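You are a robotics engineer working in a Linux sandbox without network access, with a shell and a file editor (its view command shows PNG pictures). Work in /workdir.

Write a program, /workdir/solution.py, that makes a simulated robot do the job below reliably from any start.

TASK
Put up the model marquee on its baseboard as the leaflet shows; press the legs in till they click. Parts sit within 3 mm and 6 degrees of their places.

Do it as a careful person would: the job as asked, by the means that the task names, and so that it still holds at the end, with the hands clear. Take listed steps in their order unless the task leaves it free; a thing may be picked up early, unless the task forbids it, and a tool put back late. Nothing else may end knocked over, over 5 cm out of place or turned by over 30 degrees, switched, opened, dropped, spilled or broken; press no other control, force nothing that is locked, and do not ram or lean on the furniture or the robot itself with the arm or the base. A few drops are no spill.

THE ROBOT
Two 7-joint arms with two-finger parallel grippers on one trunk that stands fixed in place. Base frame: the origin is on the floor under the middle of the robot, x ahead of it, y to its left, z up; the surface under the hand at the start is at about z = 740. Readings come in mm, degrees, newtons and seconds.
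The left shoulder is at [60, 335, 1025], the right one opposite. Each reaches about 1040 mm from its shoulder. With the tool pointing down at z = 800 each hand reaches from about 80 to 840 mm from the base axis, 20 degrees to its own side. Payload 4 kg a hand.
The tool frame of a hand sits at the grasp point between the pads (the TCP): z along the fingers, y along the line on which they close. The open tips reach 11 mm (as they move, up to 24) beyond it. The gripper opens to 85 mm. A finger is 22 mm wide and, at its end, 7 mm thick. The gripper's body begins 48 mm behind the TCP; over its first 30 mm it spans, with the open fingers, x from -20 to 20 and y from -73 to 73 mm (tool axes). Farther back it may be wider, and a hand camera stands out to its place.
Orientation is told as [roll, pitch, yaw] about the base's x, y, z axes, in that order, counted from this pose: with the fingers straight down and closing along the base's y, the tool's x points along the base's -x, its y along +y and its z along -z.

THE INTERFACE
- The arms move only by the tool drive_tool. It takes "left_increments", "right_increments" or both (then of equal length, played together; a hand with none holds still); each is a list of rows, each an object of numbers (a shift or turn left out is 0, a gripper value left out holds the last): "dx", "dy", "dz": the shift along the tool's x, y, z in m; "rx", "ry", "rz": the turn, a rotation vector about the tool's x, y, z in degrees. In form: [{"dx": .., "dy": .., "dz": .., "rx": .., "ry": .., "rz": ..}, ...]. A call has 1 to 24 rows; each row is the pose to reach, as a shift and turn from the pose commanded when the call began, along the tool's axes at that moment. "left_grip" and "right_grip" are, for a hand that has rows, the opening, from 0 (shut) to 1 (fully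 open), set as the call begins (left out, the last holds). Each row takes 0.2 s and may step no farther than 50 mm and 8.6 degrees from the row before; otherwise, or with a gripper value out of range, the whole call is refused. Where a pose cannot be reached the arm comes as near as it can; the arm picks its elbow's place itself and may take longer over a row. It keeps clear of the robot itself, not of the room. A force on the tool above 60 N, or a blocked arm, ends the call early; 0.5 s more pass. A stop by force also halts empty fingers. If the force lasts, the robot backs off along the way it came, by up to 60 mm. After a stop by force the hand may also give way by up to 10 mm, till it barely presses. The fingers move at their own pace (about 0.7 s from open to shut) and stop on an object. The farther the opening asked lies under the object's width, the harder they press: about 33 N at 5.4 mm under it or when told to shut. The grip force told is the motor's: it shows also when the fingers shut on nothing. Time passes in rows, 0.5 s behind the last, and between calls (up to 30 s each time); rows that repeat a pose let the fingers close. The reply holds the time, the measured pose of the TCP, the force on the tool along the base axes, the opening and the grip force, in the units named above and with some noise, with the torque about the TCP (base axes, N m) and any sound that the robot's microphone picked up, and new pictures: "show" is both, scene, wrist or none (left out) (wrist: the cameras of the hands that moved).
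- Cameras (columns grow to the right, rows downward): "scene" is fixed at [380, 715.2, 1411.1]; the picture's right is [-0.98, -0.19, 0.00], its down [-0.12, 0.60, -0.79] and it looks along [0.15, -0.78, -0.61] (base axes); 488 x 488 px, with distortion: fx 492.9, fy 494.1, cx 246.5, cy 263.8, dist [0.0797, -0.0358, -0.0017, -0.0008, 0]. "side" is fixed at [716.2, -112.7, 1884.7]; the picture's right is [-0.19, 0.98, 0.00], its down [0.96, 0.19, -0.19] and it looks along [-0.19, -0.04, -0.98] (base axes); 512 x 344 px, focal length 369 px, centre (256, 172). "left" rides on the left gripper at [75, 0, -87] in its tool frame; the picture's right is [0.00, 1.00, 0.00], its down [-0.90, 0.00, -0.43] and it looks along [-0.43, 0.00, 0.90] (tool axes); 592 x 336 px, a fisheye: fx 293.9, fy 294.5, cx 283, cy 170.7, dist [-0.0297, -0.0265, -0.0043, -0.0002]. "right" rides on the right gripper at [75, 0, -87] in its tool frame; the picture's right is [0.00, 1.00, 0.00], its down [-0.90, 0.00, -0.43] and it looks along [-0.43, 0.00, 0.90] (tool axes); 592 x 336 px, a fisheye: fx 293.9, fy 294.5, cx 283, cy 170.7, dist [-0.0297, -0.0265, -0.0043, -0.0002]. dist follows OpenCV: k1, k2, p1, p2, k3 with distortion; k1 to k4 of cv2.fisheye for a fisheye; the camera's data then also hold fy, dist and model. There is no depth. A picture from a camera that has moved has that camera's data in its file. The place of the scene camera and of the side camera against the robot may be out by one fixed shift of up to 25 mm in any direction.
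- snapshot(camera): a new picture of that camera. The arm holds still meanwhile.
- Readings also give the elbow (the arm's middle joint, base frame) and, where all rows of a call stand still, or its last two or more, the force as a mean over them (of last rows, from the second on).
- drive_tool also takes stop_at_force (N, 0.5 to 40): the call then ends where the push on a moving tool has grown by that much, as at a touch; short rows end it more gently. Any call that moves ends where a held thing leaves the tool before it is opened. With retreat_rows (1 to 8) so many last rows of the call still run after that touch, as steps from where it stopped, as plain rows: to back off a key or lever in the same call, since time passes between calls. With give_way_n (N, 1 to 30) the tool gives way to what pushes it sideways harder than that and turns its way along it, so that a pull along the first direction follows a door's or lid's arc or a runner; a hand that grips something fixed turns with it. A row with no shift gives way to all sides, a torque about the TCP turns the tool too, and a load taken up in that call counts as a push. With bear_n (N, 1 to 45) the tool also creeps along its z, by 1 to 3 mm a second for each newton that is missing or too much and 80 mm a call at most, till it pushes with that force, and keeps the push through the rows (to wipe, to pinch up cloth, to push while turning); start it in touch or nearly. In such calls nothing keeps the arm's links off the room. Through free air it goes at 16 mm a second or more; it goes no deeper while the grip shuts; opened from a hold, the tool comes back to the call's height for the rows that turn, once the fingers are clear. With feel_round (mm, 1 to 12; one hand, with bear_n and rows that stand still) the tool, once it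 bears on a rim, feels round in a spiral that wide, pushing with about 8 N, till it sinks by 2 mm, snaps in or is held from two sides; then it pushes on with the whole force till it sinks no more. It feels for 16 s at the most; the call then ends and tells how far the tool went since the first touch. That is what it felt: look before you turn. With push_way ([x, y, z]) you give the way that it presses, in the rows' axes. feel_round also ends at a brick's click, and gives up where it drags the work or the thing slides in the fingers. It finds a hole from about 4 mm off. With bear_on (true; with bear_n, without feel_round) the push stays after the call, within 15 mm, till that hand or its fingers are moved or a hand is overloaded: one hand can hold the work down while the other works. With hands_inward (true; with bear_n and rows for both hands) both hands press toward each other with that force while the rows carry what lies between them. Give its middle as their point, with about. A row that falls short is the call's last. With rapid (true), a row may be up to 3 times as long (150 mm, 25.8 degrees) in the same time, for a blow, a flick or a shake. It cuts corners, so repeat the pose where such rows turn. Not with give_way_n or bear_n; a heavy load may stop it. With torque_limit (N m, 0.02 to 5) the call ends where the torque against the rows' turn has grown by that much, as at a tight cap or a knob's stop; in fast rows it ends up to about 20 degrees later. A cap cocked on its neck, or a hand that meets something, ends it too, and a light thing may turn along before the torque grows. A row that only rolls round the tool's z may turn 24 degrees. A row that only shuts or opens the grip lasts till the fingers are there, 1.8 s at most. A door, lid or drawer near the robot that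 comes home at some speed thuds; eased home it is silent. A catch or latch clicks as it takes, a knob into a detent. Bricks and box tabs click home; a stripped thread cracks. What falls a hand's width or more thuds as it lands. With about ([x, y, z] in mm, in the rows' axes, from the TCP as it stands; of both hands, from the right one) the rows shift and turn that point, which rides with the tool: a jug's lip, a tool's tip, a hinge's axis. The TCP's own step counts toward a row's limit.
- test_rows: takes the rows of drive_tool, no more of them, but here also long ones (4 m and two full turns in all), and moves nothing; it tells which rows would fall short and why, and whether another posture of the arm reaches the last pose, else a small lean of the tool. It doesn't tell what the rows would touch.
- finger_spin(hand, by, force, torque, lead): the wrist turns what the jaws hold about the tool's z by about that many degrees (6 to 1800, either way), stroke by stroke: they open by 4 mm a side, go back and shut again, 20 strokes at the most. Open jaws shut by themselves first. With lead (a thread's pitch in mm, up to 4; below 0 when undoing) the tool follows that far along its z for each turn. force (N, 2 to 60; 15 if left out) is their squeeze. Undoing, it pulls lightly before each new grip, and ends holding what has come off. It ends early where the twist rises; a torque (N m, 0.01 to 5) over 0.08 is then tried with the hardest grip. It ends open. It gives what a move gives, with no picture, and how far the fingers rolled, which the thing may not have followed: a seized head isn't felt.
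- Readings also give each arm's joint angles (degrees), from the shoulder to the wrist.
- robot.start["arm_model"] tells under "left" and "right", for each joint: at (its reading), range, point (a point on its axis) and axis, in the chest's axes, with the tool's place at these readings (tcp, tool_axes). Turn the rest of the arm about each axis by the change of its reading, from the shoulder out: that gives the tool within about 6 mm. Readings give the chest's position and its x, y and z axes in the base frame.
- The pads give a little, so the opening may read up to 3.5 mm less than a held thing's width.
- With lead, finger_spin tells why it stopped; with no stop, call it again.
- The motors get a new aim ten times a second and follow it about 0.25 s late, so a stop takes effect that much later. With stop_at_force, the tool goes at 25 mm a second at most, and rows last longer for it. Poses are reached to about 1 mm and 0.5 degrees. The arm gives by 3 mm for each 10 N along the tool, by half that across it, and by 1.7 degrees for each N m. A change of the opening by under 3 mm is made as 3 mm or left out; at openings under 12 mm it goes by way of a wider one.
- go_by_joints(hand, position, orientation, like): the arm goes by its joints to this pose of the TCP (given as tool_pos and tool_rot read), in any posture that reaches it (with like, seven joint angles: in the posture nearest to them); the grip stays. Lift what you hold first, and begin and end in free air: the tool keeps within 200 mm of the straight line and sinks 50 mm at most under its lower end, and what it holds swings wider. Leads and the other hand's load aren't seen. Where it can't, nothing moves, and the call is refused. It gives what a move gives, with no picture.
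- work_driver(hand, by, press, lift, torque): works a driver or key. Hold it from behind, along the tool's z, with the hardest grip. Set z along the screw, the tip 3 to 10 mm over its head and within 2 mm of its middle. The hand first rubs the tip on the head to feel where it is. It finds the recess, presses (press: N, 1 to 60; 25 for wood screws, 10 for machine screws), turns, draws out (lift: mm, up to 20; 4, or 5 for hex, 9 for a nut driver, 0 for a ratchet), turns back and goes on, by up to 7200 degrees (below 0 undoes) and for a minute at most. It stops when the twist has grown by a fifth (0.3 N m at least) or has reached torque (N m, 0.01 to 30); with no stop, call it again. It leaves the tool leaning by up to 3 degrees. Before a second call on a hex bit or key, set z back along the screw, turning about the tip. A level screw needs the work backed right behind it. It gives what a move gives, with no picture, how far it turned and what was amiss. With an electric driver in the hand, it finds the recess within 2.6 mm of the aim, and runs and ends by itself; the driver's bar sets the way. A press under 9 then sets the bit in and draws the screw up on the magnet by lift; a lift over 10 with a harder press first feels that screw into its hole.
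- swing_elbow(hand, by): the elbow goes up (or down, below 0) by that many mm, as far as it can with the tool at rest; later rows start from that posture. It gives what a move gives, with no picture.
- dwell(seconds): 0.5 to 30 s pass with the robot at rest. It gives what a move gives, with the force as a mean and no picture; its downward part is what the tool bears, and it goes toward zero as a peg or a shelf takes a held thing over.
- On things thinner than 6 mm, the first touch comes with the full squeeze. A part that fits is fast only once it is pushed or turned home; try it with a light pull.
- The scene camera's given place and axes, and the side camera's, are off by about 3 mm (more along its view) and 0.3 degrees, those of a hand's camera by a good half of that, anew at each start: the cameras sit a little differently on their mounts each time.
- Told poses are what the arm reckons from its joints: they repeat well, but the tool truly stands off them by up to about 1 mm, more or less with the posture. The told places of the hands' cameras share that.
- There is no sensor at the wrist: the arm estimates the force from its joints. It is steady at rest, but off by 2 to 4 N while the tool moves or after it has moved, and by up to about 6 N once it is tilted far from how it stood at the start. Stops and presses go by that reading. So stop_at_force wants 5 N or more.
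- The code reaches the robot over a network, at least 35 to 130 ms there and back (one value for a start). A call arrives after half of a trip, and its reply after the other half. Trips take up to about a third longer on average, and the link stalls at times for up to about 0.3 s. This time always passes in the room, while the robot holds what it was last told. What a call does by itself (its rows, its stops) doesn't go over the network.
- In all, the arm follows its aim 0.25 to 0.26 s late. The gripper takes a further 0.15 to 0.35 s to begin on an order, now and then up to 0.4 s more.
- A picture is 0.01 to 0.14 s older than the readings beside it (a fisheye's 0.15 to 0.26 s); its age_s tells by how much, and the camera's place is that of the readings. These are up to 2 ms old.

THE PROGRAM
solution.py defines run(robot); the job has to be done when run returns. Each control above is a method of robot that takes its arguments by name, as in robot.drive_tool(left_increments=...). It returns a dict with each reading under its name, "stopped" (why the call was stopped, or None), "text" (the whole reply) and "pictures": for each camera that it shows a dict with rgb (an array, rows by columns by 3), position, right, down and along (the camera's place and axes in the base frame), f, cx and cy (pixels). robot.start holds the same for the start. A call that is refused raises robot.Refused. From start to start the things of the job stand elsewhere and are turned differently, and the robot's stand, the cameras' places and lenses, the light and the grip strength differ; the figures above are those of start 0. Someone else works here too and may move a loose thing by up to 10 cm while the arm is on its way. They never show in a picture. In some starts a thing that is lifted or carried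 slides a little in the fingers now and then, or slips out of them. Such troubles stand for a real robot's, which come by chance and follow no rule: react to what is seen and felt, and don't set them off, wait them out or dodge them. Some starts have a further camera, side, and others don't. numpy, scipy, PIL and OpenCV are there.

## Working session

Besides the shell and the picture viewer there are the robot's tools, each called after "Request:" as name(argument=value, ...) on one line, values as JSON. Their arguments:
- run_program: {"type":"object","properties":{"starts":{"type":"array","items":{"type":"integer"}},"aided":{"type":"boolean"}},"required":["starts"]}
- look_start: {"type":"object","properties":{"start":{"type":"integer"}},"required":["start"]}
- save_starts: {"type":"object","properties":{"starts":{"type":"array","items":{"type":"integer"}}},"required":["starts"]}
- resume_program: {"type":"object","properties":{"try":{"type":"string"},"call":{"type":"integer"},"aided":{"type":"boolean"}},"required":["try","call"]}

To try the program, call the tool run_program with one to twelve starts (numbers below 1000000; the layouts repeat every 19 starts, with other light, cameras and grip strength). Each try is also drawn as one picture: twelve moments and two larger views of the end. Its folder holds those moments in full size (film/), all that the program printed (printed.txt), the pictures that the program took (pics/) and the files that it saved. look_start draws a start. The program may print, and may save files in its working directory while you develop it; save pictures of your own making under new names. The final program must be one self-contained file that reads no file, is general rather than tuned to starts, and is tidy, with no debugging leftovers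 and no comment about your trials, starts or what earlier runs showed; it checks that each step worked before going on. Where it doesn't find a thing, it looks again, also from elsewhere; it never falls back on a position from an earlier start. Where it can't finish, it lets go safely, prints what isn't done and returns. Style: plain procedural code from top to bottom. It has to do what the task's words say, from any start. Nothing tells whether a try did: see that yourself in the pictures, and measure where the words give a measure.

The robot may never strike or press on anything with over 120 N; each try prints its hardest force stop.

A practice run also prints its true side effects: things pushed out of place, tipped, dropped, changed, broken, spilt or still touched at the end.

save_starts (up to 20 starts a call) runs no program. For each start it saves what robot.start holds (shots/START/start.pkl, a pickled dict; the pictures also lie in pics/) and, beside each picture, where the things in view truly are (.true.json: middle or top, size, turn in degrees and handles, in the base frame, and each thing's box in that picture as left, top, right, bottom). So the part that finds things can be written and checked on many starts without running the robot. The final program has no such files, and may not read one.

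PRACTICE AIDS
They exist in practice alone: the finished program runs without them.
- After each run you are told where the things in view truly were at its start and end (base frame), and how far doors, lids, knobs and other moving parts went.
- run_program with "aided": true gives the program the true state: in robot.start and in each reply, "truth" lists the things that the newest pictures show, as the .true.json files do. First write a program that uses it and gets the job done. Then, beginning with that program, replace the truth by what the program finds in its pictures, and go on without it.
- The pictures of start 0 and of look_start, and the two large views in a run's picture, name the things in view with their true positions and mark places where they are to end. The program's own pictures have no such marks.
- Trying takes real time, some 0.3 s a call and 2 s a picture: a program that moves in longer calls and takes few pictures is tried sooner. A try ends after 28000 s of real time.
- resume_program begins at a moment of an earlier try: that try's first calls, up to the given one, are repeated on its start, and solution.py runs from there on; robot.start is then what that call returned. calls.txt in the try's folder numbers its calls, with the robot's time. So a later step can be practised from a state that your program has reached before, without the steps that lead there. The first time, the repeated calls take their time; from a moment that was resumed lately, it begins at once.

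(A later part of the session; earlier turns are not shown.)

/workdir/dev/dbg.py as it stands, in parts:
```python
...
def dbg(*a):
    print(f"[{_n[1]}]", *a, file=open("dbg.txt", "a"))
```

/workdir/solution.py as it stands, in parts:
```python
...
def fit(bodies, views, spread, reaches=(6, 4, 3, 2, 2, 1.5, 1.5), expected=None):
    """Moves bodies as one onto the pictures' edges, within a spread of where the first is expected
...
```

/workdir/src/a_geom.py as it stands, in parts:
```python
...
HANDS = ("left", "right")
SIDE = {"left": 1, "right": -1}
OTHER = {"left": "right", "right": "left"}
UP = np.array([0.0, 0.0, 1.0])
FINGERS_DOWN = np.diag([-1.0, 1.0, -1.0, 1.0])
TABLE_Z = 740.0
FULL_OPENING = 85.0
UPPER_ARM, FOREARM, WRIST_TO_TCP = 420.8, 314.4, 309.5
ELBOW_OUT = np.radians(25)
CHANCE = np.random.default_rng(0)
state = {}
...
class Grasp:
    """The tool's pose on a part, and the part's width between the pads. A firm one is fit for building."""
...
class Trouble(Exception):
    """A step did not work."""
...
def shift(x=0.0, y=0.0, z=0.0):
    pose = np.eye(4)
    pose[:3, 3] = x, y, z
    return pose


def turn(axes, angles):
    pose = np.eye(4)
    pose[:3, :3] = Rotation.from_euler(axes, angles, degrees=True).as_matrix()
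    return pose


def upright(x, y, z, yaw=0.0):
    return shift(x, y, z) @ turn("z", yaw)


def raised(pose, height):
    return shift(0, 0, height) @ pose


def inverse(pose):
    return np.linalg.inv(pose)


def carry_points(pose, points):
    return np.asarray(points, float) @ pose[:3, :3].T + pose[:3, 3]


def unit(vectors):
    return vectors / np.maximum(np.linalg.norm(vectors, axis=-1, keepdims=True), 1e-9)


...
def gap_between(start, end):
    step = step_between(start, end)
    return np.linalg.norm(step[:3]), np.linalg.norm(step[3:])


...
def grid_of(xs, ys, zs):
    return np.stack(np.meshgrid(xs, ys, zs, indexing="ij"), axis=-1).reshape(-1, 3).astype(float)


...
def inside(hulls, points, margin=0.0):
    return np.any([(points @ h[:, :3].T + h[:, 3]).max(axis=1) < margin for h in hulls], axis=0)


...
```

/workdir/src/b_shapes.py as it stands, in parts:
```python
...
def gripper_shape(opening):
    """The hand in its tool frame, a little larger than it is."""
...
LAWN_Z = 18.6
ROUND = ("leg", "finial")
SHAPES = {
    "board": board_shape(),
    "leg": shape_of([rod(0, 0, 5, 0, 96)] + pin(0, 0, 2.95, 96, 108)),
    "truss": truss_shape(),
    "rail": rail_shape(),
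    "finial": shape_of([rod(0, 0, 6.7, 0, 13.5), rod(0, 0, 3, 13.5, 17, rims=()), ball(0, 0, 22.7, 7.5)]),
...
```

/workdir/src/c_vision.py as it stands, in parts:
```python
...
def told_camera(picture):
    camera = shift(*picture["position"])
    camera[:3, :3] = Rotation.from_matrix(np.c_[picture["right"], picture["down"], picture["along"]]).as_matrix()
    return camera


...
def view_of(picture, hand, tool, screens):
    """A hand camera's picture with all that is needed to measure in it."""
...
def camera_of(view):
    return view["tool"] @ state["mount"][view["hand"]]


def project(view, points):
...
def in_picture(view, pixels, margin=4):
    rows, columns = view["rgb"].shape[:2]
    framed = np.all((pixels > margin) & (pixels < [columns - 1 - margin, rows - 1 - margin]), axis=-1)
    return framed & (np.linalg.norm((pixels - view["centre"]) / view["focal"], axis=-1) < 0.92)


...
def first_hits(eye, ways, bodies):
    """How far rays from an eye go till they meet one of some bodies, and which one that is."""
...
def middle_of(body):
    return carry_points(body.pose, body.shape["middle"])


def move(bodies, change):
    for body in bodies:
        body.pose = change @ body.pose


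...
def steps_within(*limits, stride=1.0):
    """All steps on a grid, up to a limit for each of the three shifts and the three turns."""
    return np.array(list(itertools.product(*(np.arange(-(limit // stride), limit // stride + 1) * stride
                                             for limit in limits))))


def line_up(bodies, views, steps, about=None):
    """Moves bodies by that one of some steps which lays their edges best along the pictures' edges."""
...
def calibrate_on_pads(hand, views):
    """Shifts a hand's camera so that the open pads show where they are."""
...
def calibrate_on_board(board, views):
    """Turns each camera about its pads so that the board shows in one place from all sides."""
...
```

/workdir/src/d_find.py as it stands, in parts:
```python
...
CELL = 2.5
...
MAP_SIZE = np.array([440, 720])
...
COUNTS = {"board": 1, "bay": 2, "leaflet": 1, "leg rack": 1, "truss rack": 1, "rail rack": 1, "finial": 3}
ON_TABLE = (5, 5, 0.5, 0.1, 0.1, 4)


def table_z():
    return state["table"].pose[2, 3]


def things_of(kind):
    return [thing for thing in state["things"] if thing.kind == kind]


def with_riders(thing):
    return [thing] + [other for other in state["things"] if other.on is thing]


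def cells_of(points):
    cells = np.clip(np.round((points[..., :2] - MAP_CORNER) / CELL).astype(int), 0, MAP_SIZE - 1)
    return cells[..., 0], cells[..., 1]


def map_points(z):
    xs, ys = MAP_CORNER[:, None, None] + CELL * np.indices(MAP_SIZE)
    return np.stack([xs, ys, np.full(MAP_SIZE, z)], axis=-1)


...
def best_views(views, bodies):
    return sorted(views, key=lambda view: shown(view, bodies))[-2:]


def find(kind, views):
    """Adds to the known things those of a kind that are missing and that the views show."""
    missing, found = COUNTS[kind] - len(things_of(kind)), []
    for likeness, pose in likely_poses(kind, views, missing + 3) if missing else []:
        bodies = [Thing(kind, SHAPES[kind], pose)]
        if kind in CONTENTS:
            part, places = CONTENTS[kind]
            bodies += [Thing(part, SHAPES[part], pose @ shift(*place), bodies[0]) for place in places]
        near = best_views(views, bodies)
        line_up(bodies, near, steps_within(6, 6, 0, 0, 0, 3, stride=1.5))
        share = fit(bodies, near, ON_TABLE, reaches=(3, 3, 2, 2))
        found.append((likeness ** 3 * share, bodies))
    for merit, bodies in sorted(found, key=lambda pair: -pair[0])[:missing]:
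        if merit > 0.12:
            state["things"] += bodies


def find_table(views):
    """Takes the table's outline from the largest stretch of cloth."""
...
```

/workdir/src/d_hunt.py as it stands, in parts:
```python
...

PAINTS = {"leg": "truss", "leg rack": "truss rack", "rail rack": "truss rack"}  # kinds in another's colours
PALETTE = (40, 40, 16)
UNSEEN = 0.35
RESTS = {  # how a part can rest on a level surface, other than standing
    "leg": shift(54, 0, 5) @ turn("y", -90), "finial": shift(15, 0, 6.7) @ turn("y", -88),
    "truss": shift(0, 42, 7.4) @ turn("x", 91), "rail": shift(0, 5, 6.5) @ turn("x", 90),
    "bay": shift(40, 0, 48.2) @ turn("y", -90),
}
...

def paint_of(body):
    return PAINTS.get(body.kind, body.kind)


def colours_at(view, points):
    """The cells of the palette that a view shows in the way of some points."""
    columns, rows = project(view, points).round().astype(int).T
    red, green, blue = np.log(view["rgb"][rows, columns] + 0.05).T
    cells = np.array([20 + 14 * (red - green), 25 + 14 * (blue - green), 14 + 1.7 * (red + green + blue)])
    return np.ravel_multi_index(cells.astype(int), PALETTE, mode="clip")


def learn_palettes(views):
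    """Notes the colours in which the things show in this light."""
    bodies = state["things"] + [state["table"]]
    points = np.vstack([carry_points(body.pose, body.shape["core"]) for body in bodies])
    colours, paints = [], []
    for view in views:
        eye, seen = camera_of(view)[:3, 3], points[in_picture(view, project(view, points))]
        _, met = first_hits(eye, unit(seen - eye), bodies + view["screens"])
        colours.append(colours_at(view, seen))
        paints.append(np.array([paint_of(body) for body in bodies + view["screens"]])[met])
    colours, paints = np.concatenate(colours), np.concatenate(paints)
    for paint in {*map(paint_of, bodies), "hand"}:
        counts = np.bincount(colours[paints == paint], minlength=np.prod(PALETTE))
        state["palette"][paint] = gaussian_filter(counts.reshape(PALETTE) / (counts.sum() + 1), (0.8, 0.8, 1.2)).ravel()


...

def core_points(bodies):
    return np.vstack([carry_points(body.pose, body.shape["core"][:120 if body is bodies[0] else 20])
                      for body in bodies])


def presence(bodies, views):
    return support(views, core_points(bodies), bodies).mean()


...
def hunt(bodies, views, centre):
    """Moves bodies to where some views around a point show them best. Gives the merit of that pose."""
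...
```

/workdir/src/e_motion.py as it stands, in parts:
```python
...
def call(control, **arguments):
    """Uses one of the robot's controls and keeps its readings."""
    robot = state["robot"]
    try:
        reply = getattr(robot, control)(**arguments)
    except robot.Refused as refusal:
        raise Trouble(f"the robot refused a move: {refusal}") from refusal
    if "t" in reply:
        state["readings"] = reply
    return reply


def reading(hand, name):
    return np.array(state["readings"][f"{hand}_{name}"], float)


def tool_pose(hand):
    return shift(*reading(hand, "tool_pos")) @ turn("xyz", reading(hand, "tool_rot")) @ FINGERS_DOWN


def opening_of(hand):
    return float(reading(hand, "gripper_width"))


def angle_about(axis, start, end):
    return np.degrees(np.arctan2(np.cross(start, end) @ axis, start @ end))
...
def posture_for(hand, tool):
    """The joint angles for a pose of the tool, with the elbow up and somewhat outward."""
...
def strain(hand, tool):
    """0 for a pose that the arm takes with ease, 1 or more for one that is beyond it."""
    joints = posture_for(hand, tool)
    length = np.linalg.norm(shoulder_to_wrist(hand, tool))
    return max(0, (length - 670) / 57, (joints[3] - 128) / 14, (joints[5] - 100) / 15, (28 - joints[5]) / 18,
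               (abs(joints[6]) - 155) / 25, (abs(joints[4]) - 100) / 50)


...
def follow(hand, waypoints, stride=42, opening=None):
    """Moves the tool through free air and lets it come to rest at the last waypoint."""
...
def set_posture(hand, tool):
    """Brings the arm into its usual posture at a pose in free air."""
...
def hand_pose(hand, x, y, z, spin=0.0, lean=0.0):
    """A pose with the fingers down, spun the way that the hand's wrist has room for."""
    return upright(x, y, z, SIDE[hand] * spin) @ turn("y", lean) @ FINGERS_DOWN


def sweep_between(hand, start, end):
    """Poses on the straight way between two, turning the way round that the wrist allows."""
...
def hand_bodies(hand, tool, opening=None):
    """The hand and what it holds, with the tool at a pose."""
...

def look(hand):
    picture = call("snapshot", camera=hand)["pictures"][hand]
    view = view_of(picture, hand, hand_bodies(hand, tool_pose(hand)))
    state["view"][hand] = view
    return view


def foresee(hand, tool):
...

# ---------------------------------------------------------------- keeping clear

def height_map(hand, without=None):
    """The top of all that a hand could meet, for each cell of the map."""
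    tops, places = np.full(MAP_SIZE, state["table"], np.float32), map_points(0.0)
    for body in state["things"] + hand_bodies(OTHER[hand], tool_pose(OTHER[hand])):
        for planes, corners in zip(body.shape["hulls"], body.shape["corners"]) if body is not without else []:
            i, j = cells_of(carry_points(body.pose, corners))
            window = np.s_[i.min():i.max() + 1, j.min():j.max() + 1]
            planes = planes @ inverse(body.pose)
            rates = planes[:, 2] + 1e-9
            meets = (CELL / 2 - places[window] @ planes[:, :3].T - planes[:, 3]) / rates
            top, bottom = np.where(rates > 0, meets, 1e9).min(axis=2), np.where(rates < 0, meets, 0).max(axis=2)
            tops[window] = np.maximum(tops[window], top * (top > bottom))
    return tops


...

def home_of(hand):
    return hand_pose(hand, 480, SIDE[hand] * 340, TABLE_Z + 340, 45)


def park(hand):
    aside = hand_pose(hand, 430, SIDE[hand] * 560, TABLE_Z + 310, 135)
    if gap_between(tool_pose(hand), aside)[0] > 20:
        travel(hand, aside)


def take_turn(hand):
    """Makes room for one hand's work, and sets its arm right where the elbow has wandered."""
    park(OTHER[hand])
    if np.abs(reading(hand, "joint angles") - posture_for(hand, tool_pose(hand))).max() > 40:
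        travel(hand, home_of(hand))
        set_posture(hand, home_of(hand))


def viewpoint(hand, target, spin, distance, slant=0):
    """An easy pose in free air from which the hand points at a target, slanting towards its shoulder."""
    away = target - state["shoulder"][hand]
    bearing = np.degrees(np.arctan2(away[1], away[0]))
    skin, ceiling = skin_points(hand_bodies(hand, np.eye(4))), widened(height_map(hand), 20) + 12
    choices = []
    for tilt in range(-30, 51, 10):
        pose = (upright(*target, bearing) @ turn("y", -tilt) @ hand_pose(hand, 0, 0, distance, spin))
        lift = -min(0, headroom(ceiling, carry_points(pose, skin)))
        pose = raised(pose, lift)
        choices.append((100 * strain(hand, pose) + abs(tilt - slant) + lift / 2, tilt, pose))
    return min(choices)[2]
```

View /workdir/tmp/m.png

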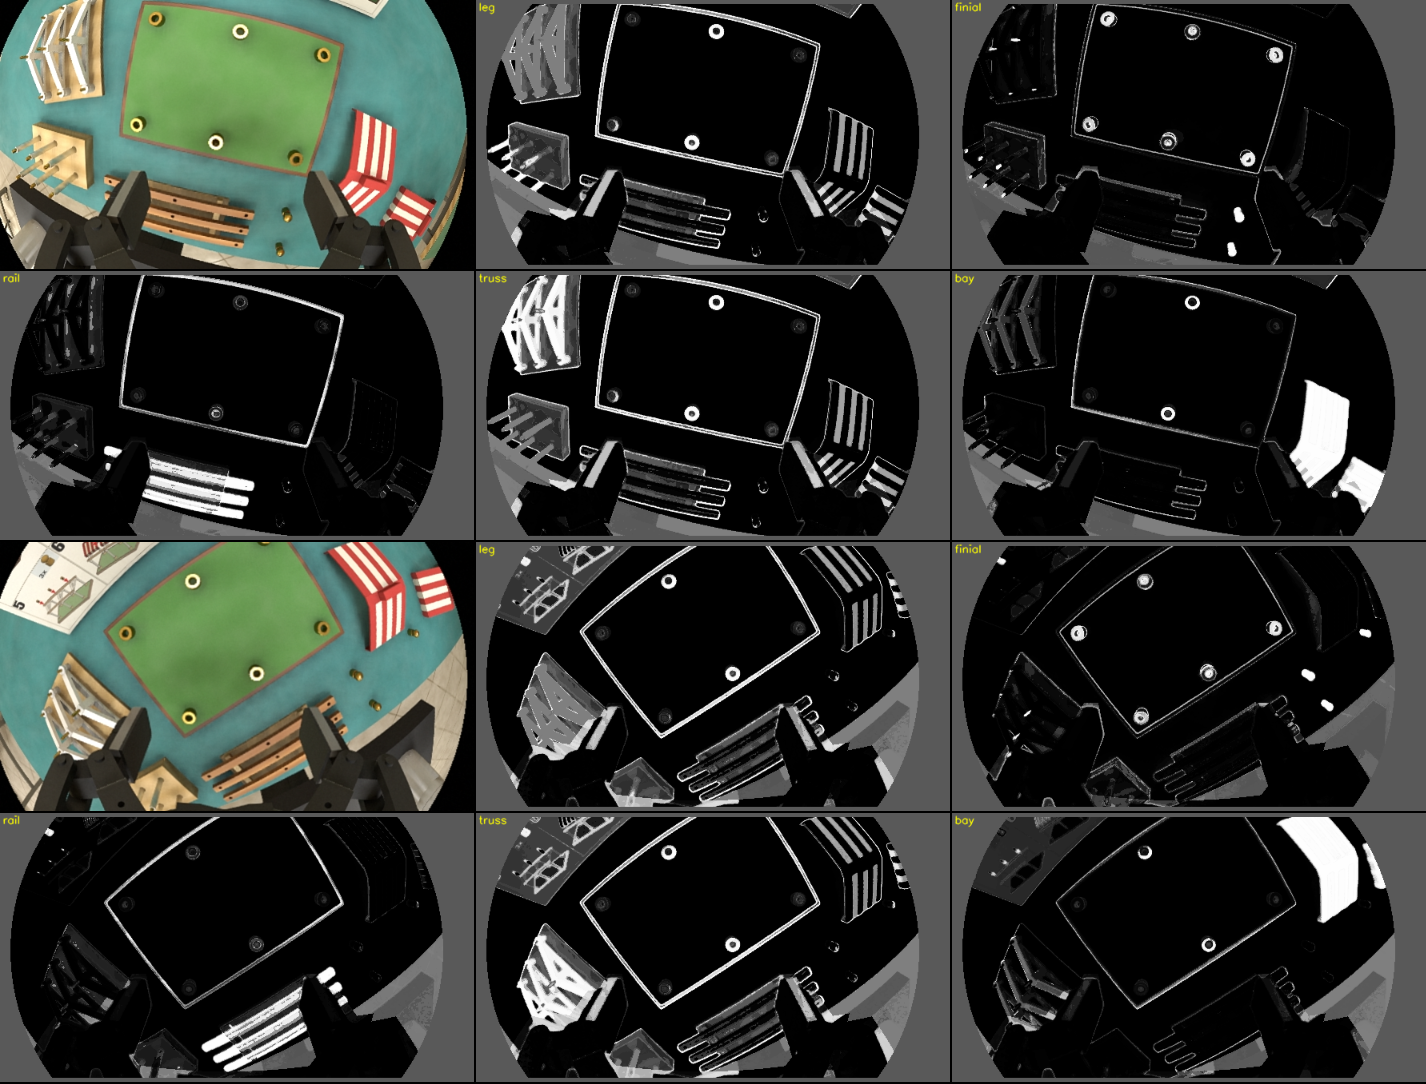

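```bash
cd /workdir && python3 - <<'E'
p='src/d_hunt.py'; s=open(p).read()
s=s.replace('''PAINTS = {"leg": "truss", "leg rack": "truss rack", "rail rack": "truss rack"}  # kinds in another's colours
''','''PAINTS = {"table": 0, "board": 1, "trim": 2, "leg": 3, "truss": 3, "rail": 4, "finial": 5, "bay": 6,
          "leg rack": 7, "truss rack": 7, "rail rack": 7, "leaflet": 8, "hand": 9, "room": 9}
''')
a=s.index('def paint_of'); b=s.index('def colours_at'); s=s[:a]+s[b:]
a=s.index('def learn_palettes'); b=s.index('def core_points')
s=s[:a]+'''def paints_at(view, points, bodies):
    """The paint of the first body in the way of each of some points, and its distance from the camera."""
    eye = camera_of(view)[:3, 3]
    lengths, met = first_hits(eye, unit(points - eye), bodies)
    paints = np.array([PAINTS[body.kind] for body in bodies] + [PAINTS["room"]])[met]
    for board in things_of("board"):
        spots = carry_points(inverse(board.pose), eye + lengths[:, None] * unit(points - eye))
        off_lawn = np.any(np.abs(spots - LAWN_Z * UP) > (141, 96, 1), axis=1)
        paints[off_lawn & (paints == PAINTS["board"])] = PAINTS["trim"]
    return paints, lengths


def learn_palettes(views):
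    """Notes the colours in which each paint shows in this light."""
    bodies = state["things"] + [state["table"]]
    points = np.vstack([carry_points(body.pose, body.shape["core"]) for body in bodies])
    counts = np.zeros((PAINTS["room"] + 1, np.prod(PALETTE)))
    for view in views:
        seen = points[in_picture(view, project(view, points))]
        np.add.at(counts, (paints_at(view, seen, bodies + view["screens"])[0], colours_at(view, seen)), 1)
    shares = (counts / (counts.sum(axis=1, keepdims=True) + 1)).reshape(-1, *PALETTE)
    state["palettes"] = gaussian_filter(shares, (0, 0.8, 0.8, 1.2)).reshape(counts.shape)


def support(views, points, bodies):
    """From 0 to 1, how far the colours seen at some points speak for some bodies and not for what is behind."""
    own = state["palettes"][[PAINTS[body.kind] for body in bodies]].max(axis=0)
    votes = np.full((len(views), len(points)), UNSEEN, np.float32)
    for view, vote in zip(views, votes):
        others = [body for body in view["screens"] + state["things"] + [state["table"]] if body not in bodies]
        pixels = project(view, points)
        seen = np.flatnonzero(in_picture(view, pixels))
        _, first, back = np.unique(pixels[seen].round() @ (1, 10000), return_index=True, return_inverse=True)
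        colours, (paints, lengths) = colours_at(view, points[seen[first]]), paints_at(view, points[seen[first]], others)
        behind = np.where(paints == PAINTS["room"], own[colours], state["palettes"][paints, colours])
        odds = (own[colours] + 1e-5) / (own[colours] + behind + 3e-5)
        in_front = np.linalg.norm(points[seen] - camera_of(view)[:3, 3], axis=1) < lengths[back] + 1
        vote[seen] = np.where(in_front, odds[back], UNSEEN)
    return votes.mean(axis=0)


'''+s[b:]
open(p,'w').write(s)

p='src/e_motion.py'; s=open(p).read()
s=s.replace('''    """Uses one of the robot's controls and keeps its readings."""''','''    """Uses one of the robot's controls, keeps its readings, and notices clicks and parts that slip out."""''')
s=s.replace('''        state["readings"] = reply
    return reply
''','''        state["readings"] = reply
    state["clicked"] |= "snap" in str(reply.get("heard"))
    for hand in HANDS:
        if state["load"][hand] and opening_of(hand) < 1.5:
            part = unload(hand)
            lose([part])
            raise Trouble(f"the {part.kind} slipped out of the fingers")
    return reply


def unload(hand):
    """Books the part that a hand held as a thing in the room again."""
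    (part, held), state["load"][hand] = state["load"][hand], None
    part.pose = tool_pose(hand) @ held
    state["things"].append(part)
    return part
''')
a=s.index('def look(hand)'); b=s.index('# ---------------------------------------------------------------- keeping clear')
s=s[:a]+'''def look(hand):
    picture, tool = call("snapshot", camera=hand)["pictures"][hand], tool_pose(hand)
    state["mount"].setdefault(hand, inverse(tool) @ told_camera(picture))
    return view_of(picture, hand, tool, hand_bodies(hand, tool))


'''+s[b:]
a=s.index('def height_map'); 
s=s[:a]+'''def home_of(hand):
    return hand_pose(hand, 480, SIDE[hand] * 340, TABLE_Z + 340, 45)


def parking_of(hand):
    return hand_pose(hand, 430, SIDE[hand] * 560, TABLE_Z + 310, 135)


def height_map(hand, without=None):
    """The top of all that a hand could meet while the other is parked, for each cell of the map."""
    tops, places = np.full(MAP_SIZE, table_z(), np.float32), map_points(0.0)
    for body in state["things"] + hand_bodies(OTHER[hand], parking_of(OTHER[hand])):
        for planes, corners in zip(body.shape["hulls"], body.shape["corners"]) if body is not without else []:
            i, j = cells_of(carry_points(body.pose, corners))
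            window = np.s_[i.min():i.max() + 1, j.min():j.max() + 1]
            planes = planes @ inverse(body.pose)
            rates, margins = planes[:, 2] + 1e-9, CELL / 2 * np.hypot(planes[:, 0], planes[:, 1])
            meets = (margins - places[window] @ planes[:, :3].T - planes[:, 3]) / rates
            top, bottom = np.where(rates > 0, meets, 1e9).min(axis=2), np.where(rates < 0, meets, 0).max(axis=2)
            tops[window] = np.maximum(tops[window], top * (top > bottom))
    return tops


def widened(tops, margin):
    return cv2.dilate(tops, cv2.getStructuringElement(cv2.MORPH_ELLIPSE, (2 * round(margin / CELL) + 1,) * 2))


def skin_points(bodies):
    return np.vstack([carry_points(body.pose, body.shape["skin"]) for body in bodies])


def headroom(tops, points):
    return (points[:, 2] - tops[cells_of(points)]).min()


def route(hand, start, goal, skin, tops):
    """Poses that lead straight up, across above all that is in the way, and straight down."""
    poses, ceiling = sweep_between(hand, start, goal), widened(tops, CLEARANCE) + CLEARANCE
    heights = np.array([pose[2, 3] - min(0, headroom(ceiling, carry_points(pose, skin))) for pose in poses])
    heights = np.max([heights, np.r_[heights[1:], 0], np.r_[0, heights[:-1]]], axis=0)
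    heights = np.minimum(np.maximum.accumulate(heights), np.maximum.accumulate(heights[::-1])[::-1])
    return [raised(pose, height - pose[2, 3]) for pose, height in zip(poses, heights)] + [goal]


def travel(hand, goal, opening=None):
    skin = skin_points(hand_bodies(hand, np.eye(4)) + hand_bodies(hand, np.eye(4), opening))
    follow(hand, route(hand, state["aim"][hand], goal, skin, height_map(hand)), opening=opening)


def backed(tool, distance):
    """A pose as straight above another as the planes of the pads allow."""
    return shift(*distance * unit(UP - tool[2, 1] * tool[:3, 1])) @ tool


def park(hand):
    if gap_between(tool_pose(hand), parking_of(hand))[0] > 20:
        travel(hand, parking_of(hand))


def take_turn(hand):
    """Makes room for one hand's work, and sets its arm right where the elbow has wandered."""
    park(OTHER[hand])
    if np.abs(reading(hand, "joint angles") - posture_for(hand, tool_pose(hand))).max() > 40:
        travel(hand, home_of(hand))
        set_posture(hand, home_of(hand))


def viewpoint(hand, target, spin, distance, slant=0, aside=0):
    """An easy pose in free air from which the hand points at a target, slanting towards its shoulder."""
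    away = target - state["shoulder"][hand]
    bearing = np.degrees(np.arctan2(away[1], away[0]))
    skin = skin_points(hand_bodies(hand, np.eye(4), FULL_OPENING))
    ceiling, choices = widened(height_map(hand), CLEARANCE) + CLEARANCE, []
    for tilt, short in itertools.product(range(-30, 51, 10), (0, 80, 160)):
        pose = upright(*target, bearing) @ shift(-short) @ turn("y", -tilt)
        pose = pose @ hand_pose(hand, 0, 0, distance, spin) @ shift(aside)
        lift = -min(0, headroom(ceiling, carry_points(pose, skin)))
        pose = raised(pose, lift)
        choices.append((150 * strain(hand, pose) ** 2 + abs(tilt - slant) + (lift + short) / 2, pose))
    return min(choices, key=lambda choice: choice[0])[1]


'''
open(p,'w').write(s)
p='src/a_geom.py'; s=open(p).read()
s=s.replace('FULL_OPENING = 85.0\n','FULL_OPENING = 85.0\nCLEARANCE = 22.0\n')
open(p,'w').write(s)
p='src/d_find.py'; s=open(p).read()
s=s.replace('''def cells_of(points):''','''def lose(bodies):
    """Books a thing, with those that ride on it, as one that has to be looked for."""
    state["things"] = [thing for thing in state["things"] if thing not in bodies]
    bodies[0].on = bodies[0].seat = None
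    state["lost"].append(bodies)


def cells_of(points):''')
open(p,'w').write(s)
E
cat > src/f_survey.py <<'E'
# ---------------------------------------------------------------- looking around

def look_at(hand, target, *stand):
    take_turn(hand)
    travel(hand, viewpoint(hand, target, *stand), None if state["load"][hand] else FULL_OPENING)
    return look(hand)


def look_over_table():
    """Looks down on the table, from more and more places, till all things are found."""
    views = []
    for stations in (((600, 300, 0), (370, 300, 10)), ((450, 60, 10), (640, 480, 0)), ((620, 80, 0), (400, 520, 0))):
        for hand in HANDS:
            park(OTHER[hand])
            for x, y, lean in stations:
                travel(hand, hand_pose(hand, x, SIDE[hand] * y, TABLE_Z + 320, 0, lean), FULL_OPENING)
                views.append(look(hand))
            calibrate_on_pads(hand, views)
        for kind in COUNTS:
            find(kind, views)
        if all(len(things_of(kind)) == count for kind, count in COUNTS.items()):
            break
    return views


def take_stock():
    """Finds all things, measures how the cameras sit, and learns the colours."""
    for hand in HANDS:
        set_posture(hand, home_of(hand))
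    views = look_over_table()
    if not things_of("board"):
        raise Trouble("the baseboard is not to be seen")
    board, = things_of("board")
    close = [look_at(hand, middle_of(board), *stand) for hand in HANDS[::-1]
             for stand in ((10, 220, 0), (10, 120, 20), (100, 170, 0), (190, 120, 0), (190, 220, 10))]
    calibrate_on_board(board, close)
    for hand in HANDS:
        calibrate_on_pads(hand, views + close)
    state["table"].pose = shift(0, 0, board.pose[2, 3])
    for thing in state["things"]:
        if thing.on is None and thing is not board:
            bodies = with_riders(thing)
            move(bodies, shift(0, 0, table_z() - thing.pose[2, 3]))
            place_on_table(bodies, best_views(views + close, bodies))
    find_table(views)
    learn_palettes(views + close)


def examine(point):
    """Takes pictures of a place from several sides, with the nearer hand if that is free."""
    hand = min(HANDS, key=lambda hand: (bool(state["load"][hand]), -SIDE[hand] * point[1]))
    return [look_at(hand, point, *stand)
            for stand in ((0, 150, 10, 50), (65, 150, 0, 70), (130, 150, 0, 70), (195, 150, 0, 70))]


def search_near(point):
    """Looks for all lost things around a point, and for things there that have been knocked away."""
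    views = examine(point)
    for thing in state["things"]:
        if thing.kind in RESTS and np.linalg.norm((middle_of(thing) - point)[:2]) < 200:
            if presence([thing], views) < ABSENT:
                lose([thing])
    glimpses = []
    for bodies in list(state["lost"]):
        before = bodies[0].pose
        merit = hunt(bodies, views, point)
        dbg("hunt", bodies[0].kind, round(merit, 2), middle_of(bodies[0]), bodies[0].pose[:3, 2], np.array([r[0] for r in state["hunted"]]))
        if merit > FOUND and np.linalg.norm(middle_of(bodies[0]) - point) < 70:
            state["lost"].remove(bodies)
            state["things"] += bodies
        else:
            glimpses += [middle_of(bodies[0])] if merit > 0.6 * FOUND else []
            move(bodies, before @ inverse(bodies[0].pose))
    return glimpses


def search():
    """Looks for what is lost: where it was last, then farther and farther over the table."""
    corners = state["table"].shape["corners"][0]
    tiles = list(grid_of((380, 620), np.linspace(corners[:, 1].min() + 170, corners[:, 1].max() - 170, 5), [0]))
    leads, done = [middle_of(bodies[0]) for bodies in state["lost"]], []
    tiles.sort(key=lambda tile: np.linalg.norm(tile - leads[0]))
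    tops = widened(height_map("left"), 30)
    places = [np.r_[place[:2], min(tops[cells_of(place)], table_z() + 150)] for place in leads + tiles]
    while state["lost"] and places and len(done) < 20:
        place = places.pop(0)
        if all(np.linalg.norm(place - other) > 50 for other in done):
            done.append(place)
            places = search_near(place) + places
    state["lost"].clear()


E
cat > src/g_plan.py <<'E'
# ---------------------------------------------------------------- choosing a grasp

PINCHES = {  # where a part may be pinched across y: pose, width, whether fit for building, cost
    "leg": [(shift(0, 0, 82), 10, True, 0), (shift(0, 0, 55), 10, True, 1.5), (shift(0, 0, 20), 10, False, 3)],
    "truss": [(shift(0, 0, 52), 12, True, 0), (shift(-35, 0, 37.5), 12, True, 2.5),
              (shift(35, 0, 37.5), 12, True, 3), (upright(0, 0, 74, 90), 4.5, False, 3)],
    "rail": [(shift(x, 0, 5), 13, True, cost) for x, cost in ((-40, 0), (40, 0.5), (-90, 2), (90, 2.5))]
    + [(shift(x, 0, 5) @ turn("x", roll), 10, False, 3 + x / 40) for x in (0, 40, 90) for roll in (-90, 90)],
    "finial": [(shift(0, 0, 22.7), 15, True, 0)],
    "bay": [(shift(0, 0, 75), 14, True, 0)],
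}
BITES = {(0, 10): 0, (0, 13.5): 0.3, (0, 17): 0.6, (0, 20): 1.5, (-8, 21): 2.5, (8, 21): 2.5}  # place on the pad: cost
GAPS = {17: 0, 10: 0.5}  # how much wider than the part the fingers open: cost


def like_turns(kind):
    """The turns about its upright that leave a kind of part as it is."""
    return [turn("z", yaw) for yaw in range(0, 360, 15 if kind in ROUND else 180)]


@functools.lru_cache(maxsize=None)
def grasps_of(kind):
    """All grasps in which the hand touches a part with its pads alone, the best first."""
    grasps = []
    for pinch, bite, gap, lean in itertools.product(PINCHES[kind], BITES, GAPS, range(-90, 91, 10)):
        place, width, firm, cost = pinch
        tool = place @ turn("y", lean) @ FINGERS_DOWN @ shift(-bite[0], 0, -bite[1])
        points = carry_points(inverse(tool), SHAPES[kind]["skin"])
        if not any(inside(gripper_shape(round(width + play))["hulls"], points, 0.3).any() for play in (3, gap)):
            grasps.append(Grasp(tool, width, round(width + gap), firm, cost + BITES[bite] + GAPS[gap] + (lean / 25) ** 2))
    return sorted(grasps, key=lambda grasp: grasp.cost)


def awkwardness(hand, tool, opening, ceilings):
    """What it costs to come down to a pose: strain of the arm, lack of room, and mishaps there."""
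    if tool[2, 2] > -0.25 or abs(tool[2, 1]) > 0.8:
        return np.inf
    worst = max(strain(hand, tool), strain(hand, backed(tool, 60)))
    if worst >= 1:
        return np.inf
    points = carry_points(tool, gripper_shape(opening)["skin"])
    if headroom(ceilings[0], points) < 0.2:
        return np.inf
    tight = sum(headroom(ceiling, points) < 0.2 for ceiling in ceilings[1:])
    mishaps = sum(max(gap_between(tool, other)) < 12 for other in state["mishaps"])
    return (3 * worst ** 2 + 0.3 * tight ** 2 + 8 * tool[2, 1] ** 2 + 2 * mishaps
            + abs(posture_for(hand, tool)[6] - 60) / 1000)


def ceilings_for(hand, part):
    tops = height_map(hand, part)
    return [widened(tops, margin) for margin in (0, 2.5, 5, 12)]


def easiest(hand, kind, poses, grasp, ceilings):
    """Of some poses of a part and their like turns, the two in which a grasp costs least, with that cost."""
    poses = [pose @ like for like in like_turns(kind) for pose in poses]
    costs = [awkwardness(hand, pose @ grasp.pose, grasp.opening, ceilings) for pose in poses]
    return [(costs[k], poses[k]) for k in np.argsort(costs)[:2] if np.isfinite(costs[k])]


def plan_move(parts, targets, grasps):
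    """The best hand, part, grasp, and poses of the part before and after, to reach one of some targets."""
    kind, least, plan = parts[0].kind, np.inf, None
    rooms = {(hand, part): ceilings_for(hand, part) for hand in HANDS for part in parts}
    for grasp, ((hand, part), ceilings) in itertools.product(grasps, rooms.items()):
        basic = grasp.cost + 0.3 * (gap_between(tool_pose(hand), parking_of(hand))[0] < 20)
        starts = easiest(hand, kind, [part.pose], grasp, ceilings) if basic < least else []
        ends = easiest(hand, kind, targets, grasp, ceilings) if starts and basic + starts[0][0] < least else []
        for (first, start), (second, end) in itertools.product(starts, ends):
            if basic + first + second < least:
                skin = np.vstack([gripper_shape(grasp.opening)["skin"],
                                  carry_points(inverse(grasp.pose), part.shape["skin"])])
                way = route(hand, start @ grasp.pose, end @ grasp.pose, skin, ceilings[0])
                worst = max(strain(hand, pose) for pose in way)
                if worst < 1 and basic + first + second + 2 * worst ** 2 < least:
                    least, plan = basic + first + second + 2 * worst ** 2, (hand, part, grasp, start, end)
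    return plan


def free_spots(part):
    """Some places on the table, within easy reach, that have room for a part and the hand."""
    places = map_points(table_z())
    taken = np.maximum(*(height_map(hand, part) for hand in HANDS)) > table_z() + 1
    on_table = inside(state["table"].shape["hulls"], map_points(-1.0).reshape(-1, 3)).reshape(MAP_SIZE)
    room = CELL * cv2.distanceTransform(np.uint8(on_table & ~taken), cv2.DIST_L2, 5)
    wanted = np.linalg.norm(part.shape["skin"] - part.shape["middle"], axis=1).max() + 45
    costs = np.hypot(places[..., 0] - 520, 0.6 * (np.abs(places[..., 1]) - 200)) + 20 * np.maximum(wanted - room, 0)
    spots = []
    for _ in range(5):
        spots.append(places[np.unravel_index(costs.argmin(), costs.shape)])
        costs[np.linalg.norm(places - spots[-1], axis=2) < 70] = np.inf
    return spots


def resting_poses(part):
    """Lists of poses in which to leave a part on the table for a new grasp, the most helpful list first."""
    rests = [(np.eye(4), [0] if part.kind in ROUND else range(0, 180, 30)), (RESTS[part.kind], range(-30, 31, 30))]
    if part.kind == "leg":
        rests.reverse()
    if part.kind == "rail":
        rests.insert(1, (shift(0, 0, 8) @ turn("x", 38), range(0, 360, 30)))
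    spots = free_spots(part)
    return [[upright(*spot, yaw) @ rest for spot in spots for yaw in yaws] for rest, yaws in rests]


E
python3 - <<'E'
p='/workdir/src/d_find.py'; s=open(p).read()
s=s.replace('''        near = best_views(views, bodies)
        line_up(bodies, near, steps_within(6, 6, 0, 0, 0, 3, stride=1.5))
        share = fit(bodies, near, ON_TABLE, reaches=(3, 3, 2, 2))
        found.append((likeness ** 3 * share, bodies))
''','''        found.append((likeness ** 3 * place_on_table(bodies, best_views(views, bodies)), bodies))
''').replace('''def find(kind, views):''','''def place_on_table(bodies, views):
    """Slides bodies a few mm along the table to where the views show them. Gives the share of edges borne out."""
    line_up(bodies, views, steps_within(6, 6, 0, 0, 0, 3))
    return fit(bodies, views, (4, 4, 0.7, 0.12, 0.12, 2), (3, 3, 2, 1.5, 1.5))


def find(kind, views):''').replace("ON_TABLE = (5, 5, 0.5, 0.1, 0.1, 4)\n","")
open(p,'w').write(s)
p='/workdir/src/d_hunt.py'; s=open(p).read()
s=s.replace("UNSEEN = 0.35\n","UNSEEN, ABSENT, FOUND = 0.35, 0.28, 0.22\n")
s=s.replace('"truss": shift(0, 42, 7.4) @ turn("x", 91)','"truss": upright(42, 0, 7.4, -90) @ turn("x", 91)')
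open(p,'w').write(s)
E
```

```text
(no output)
```

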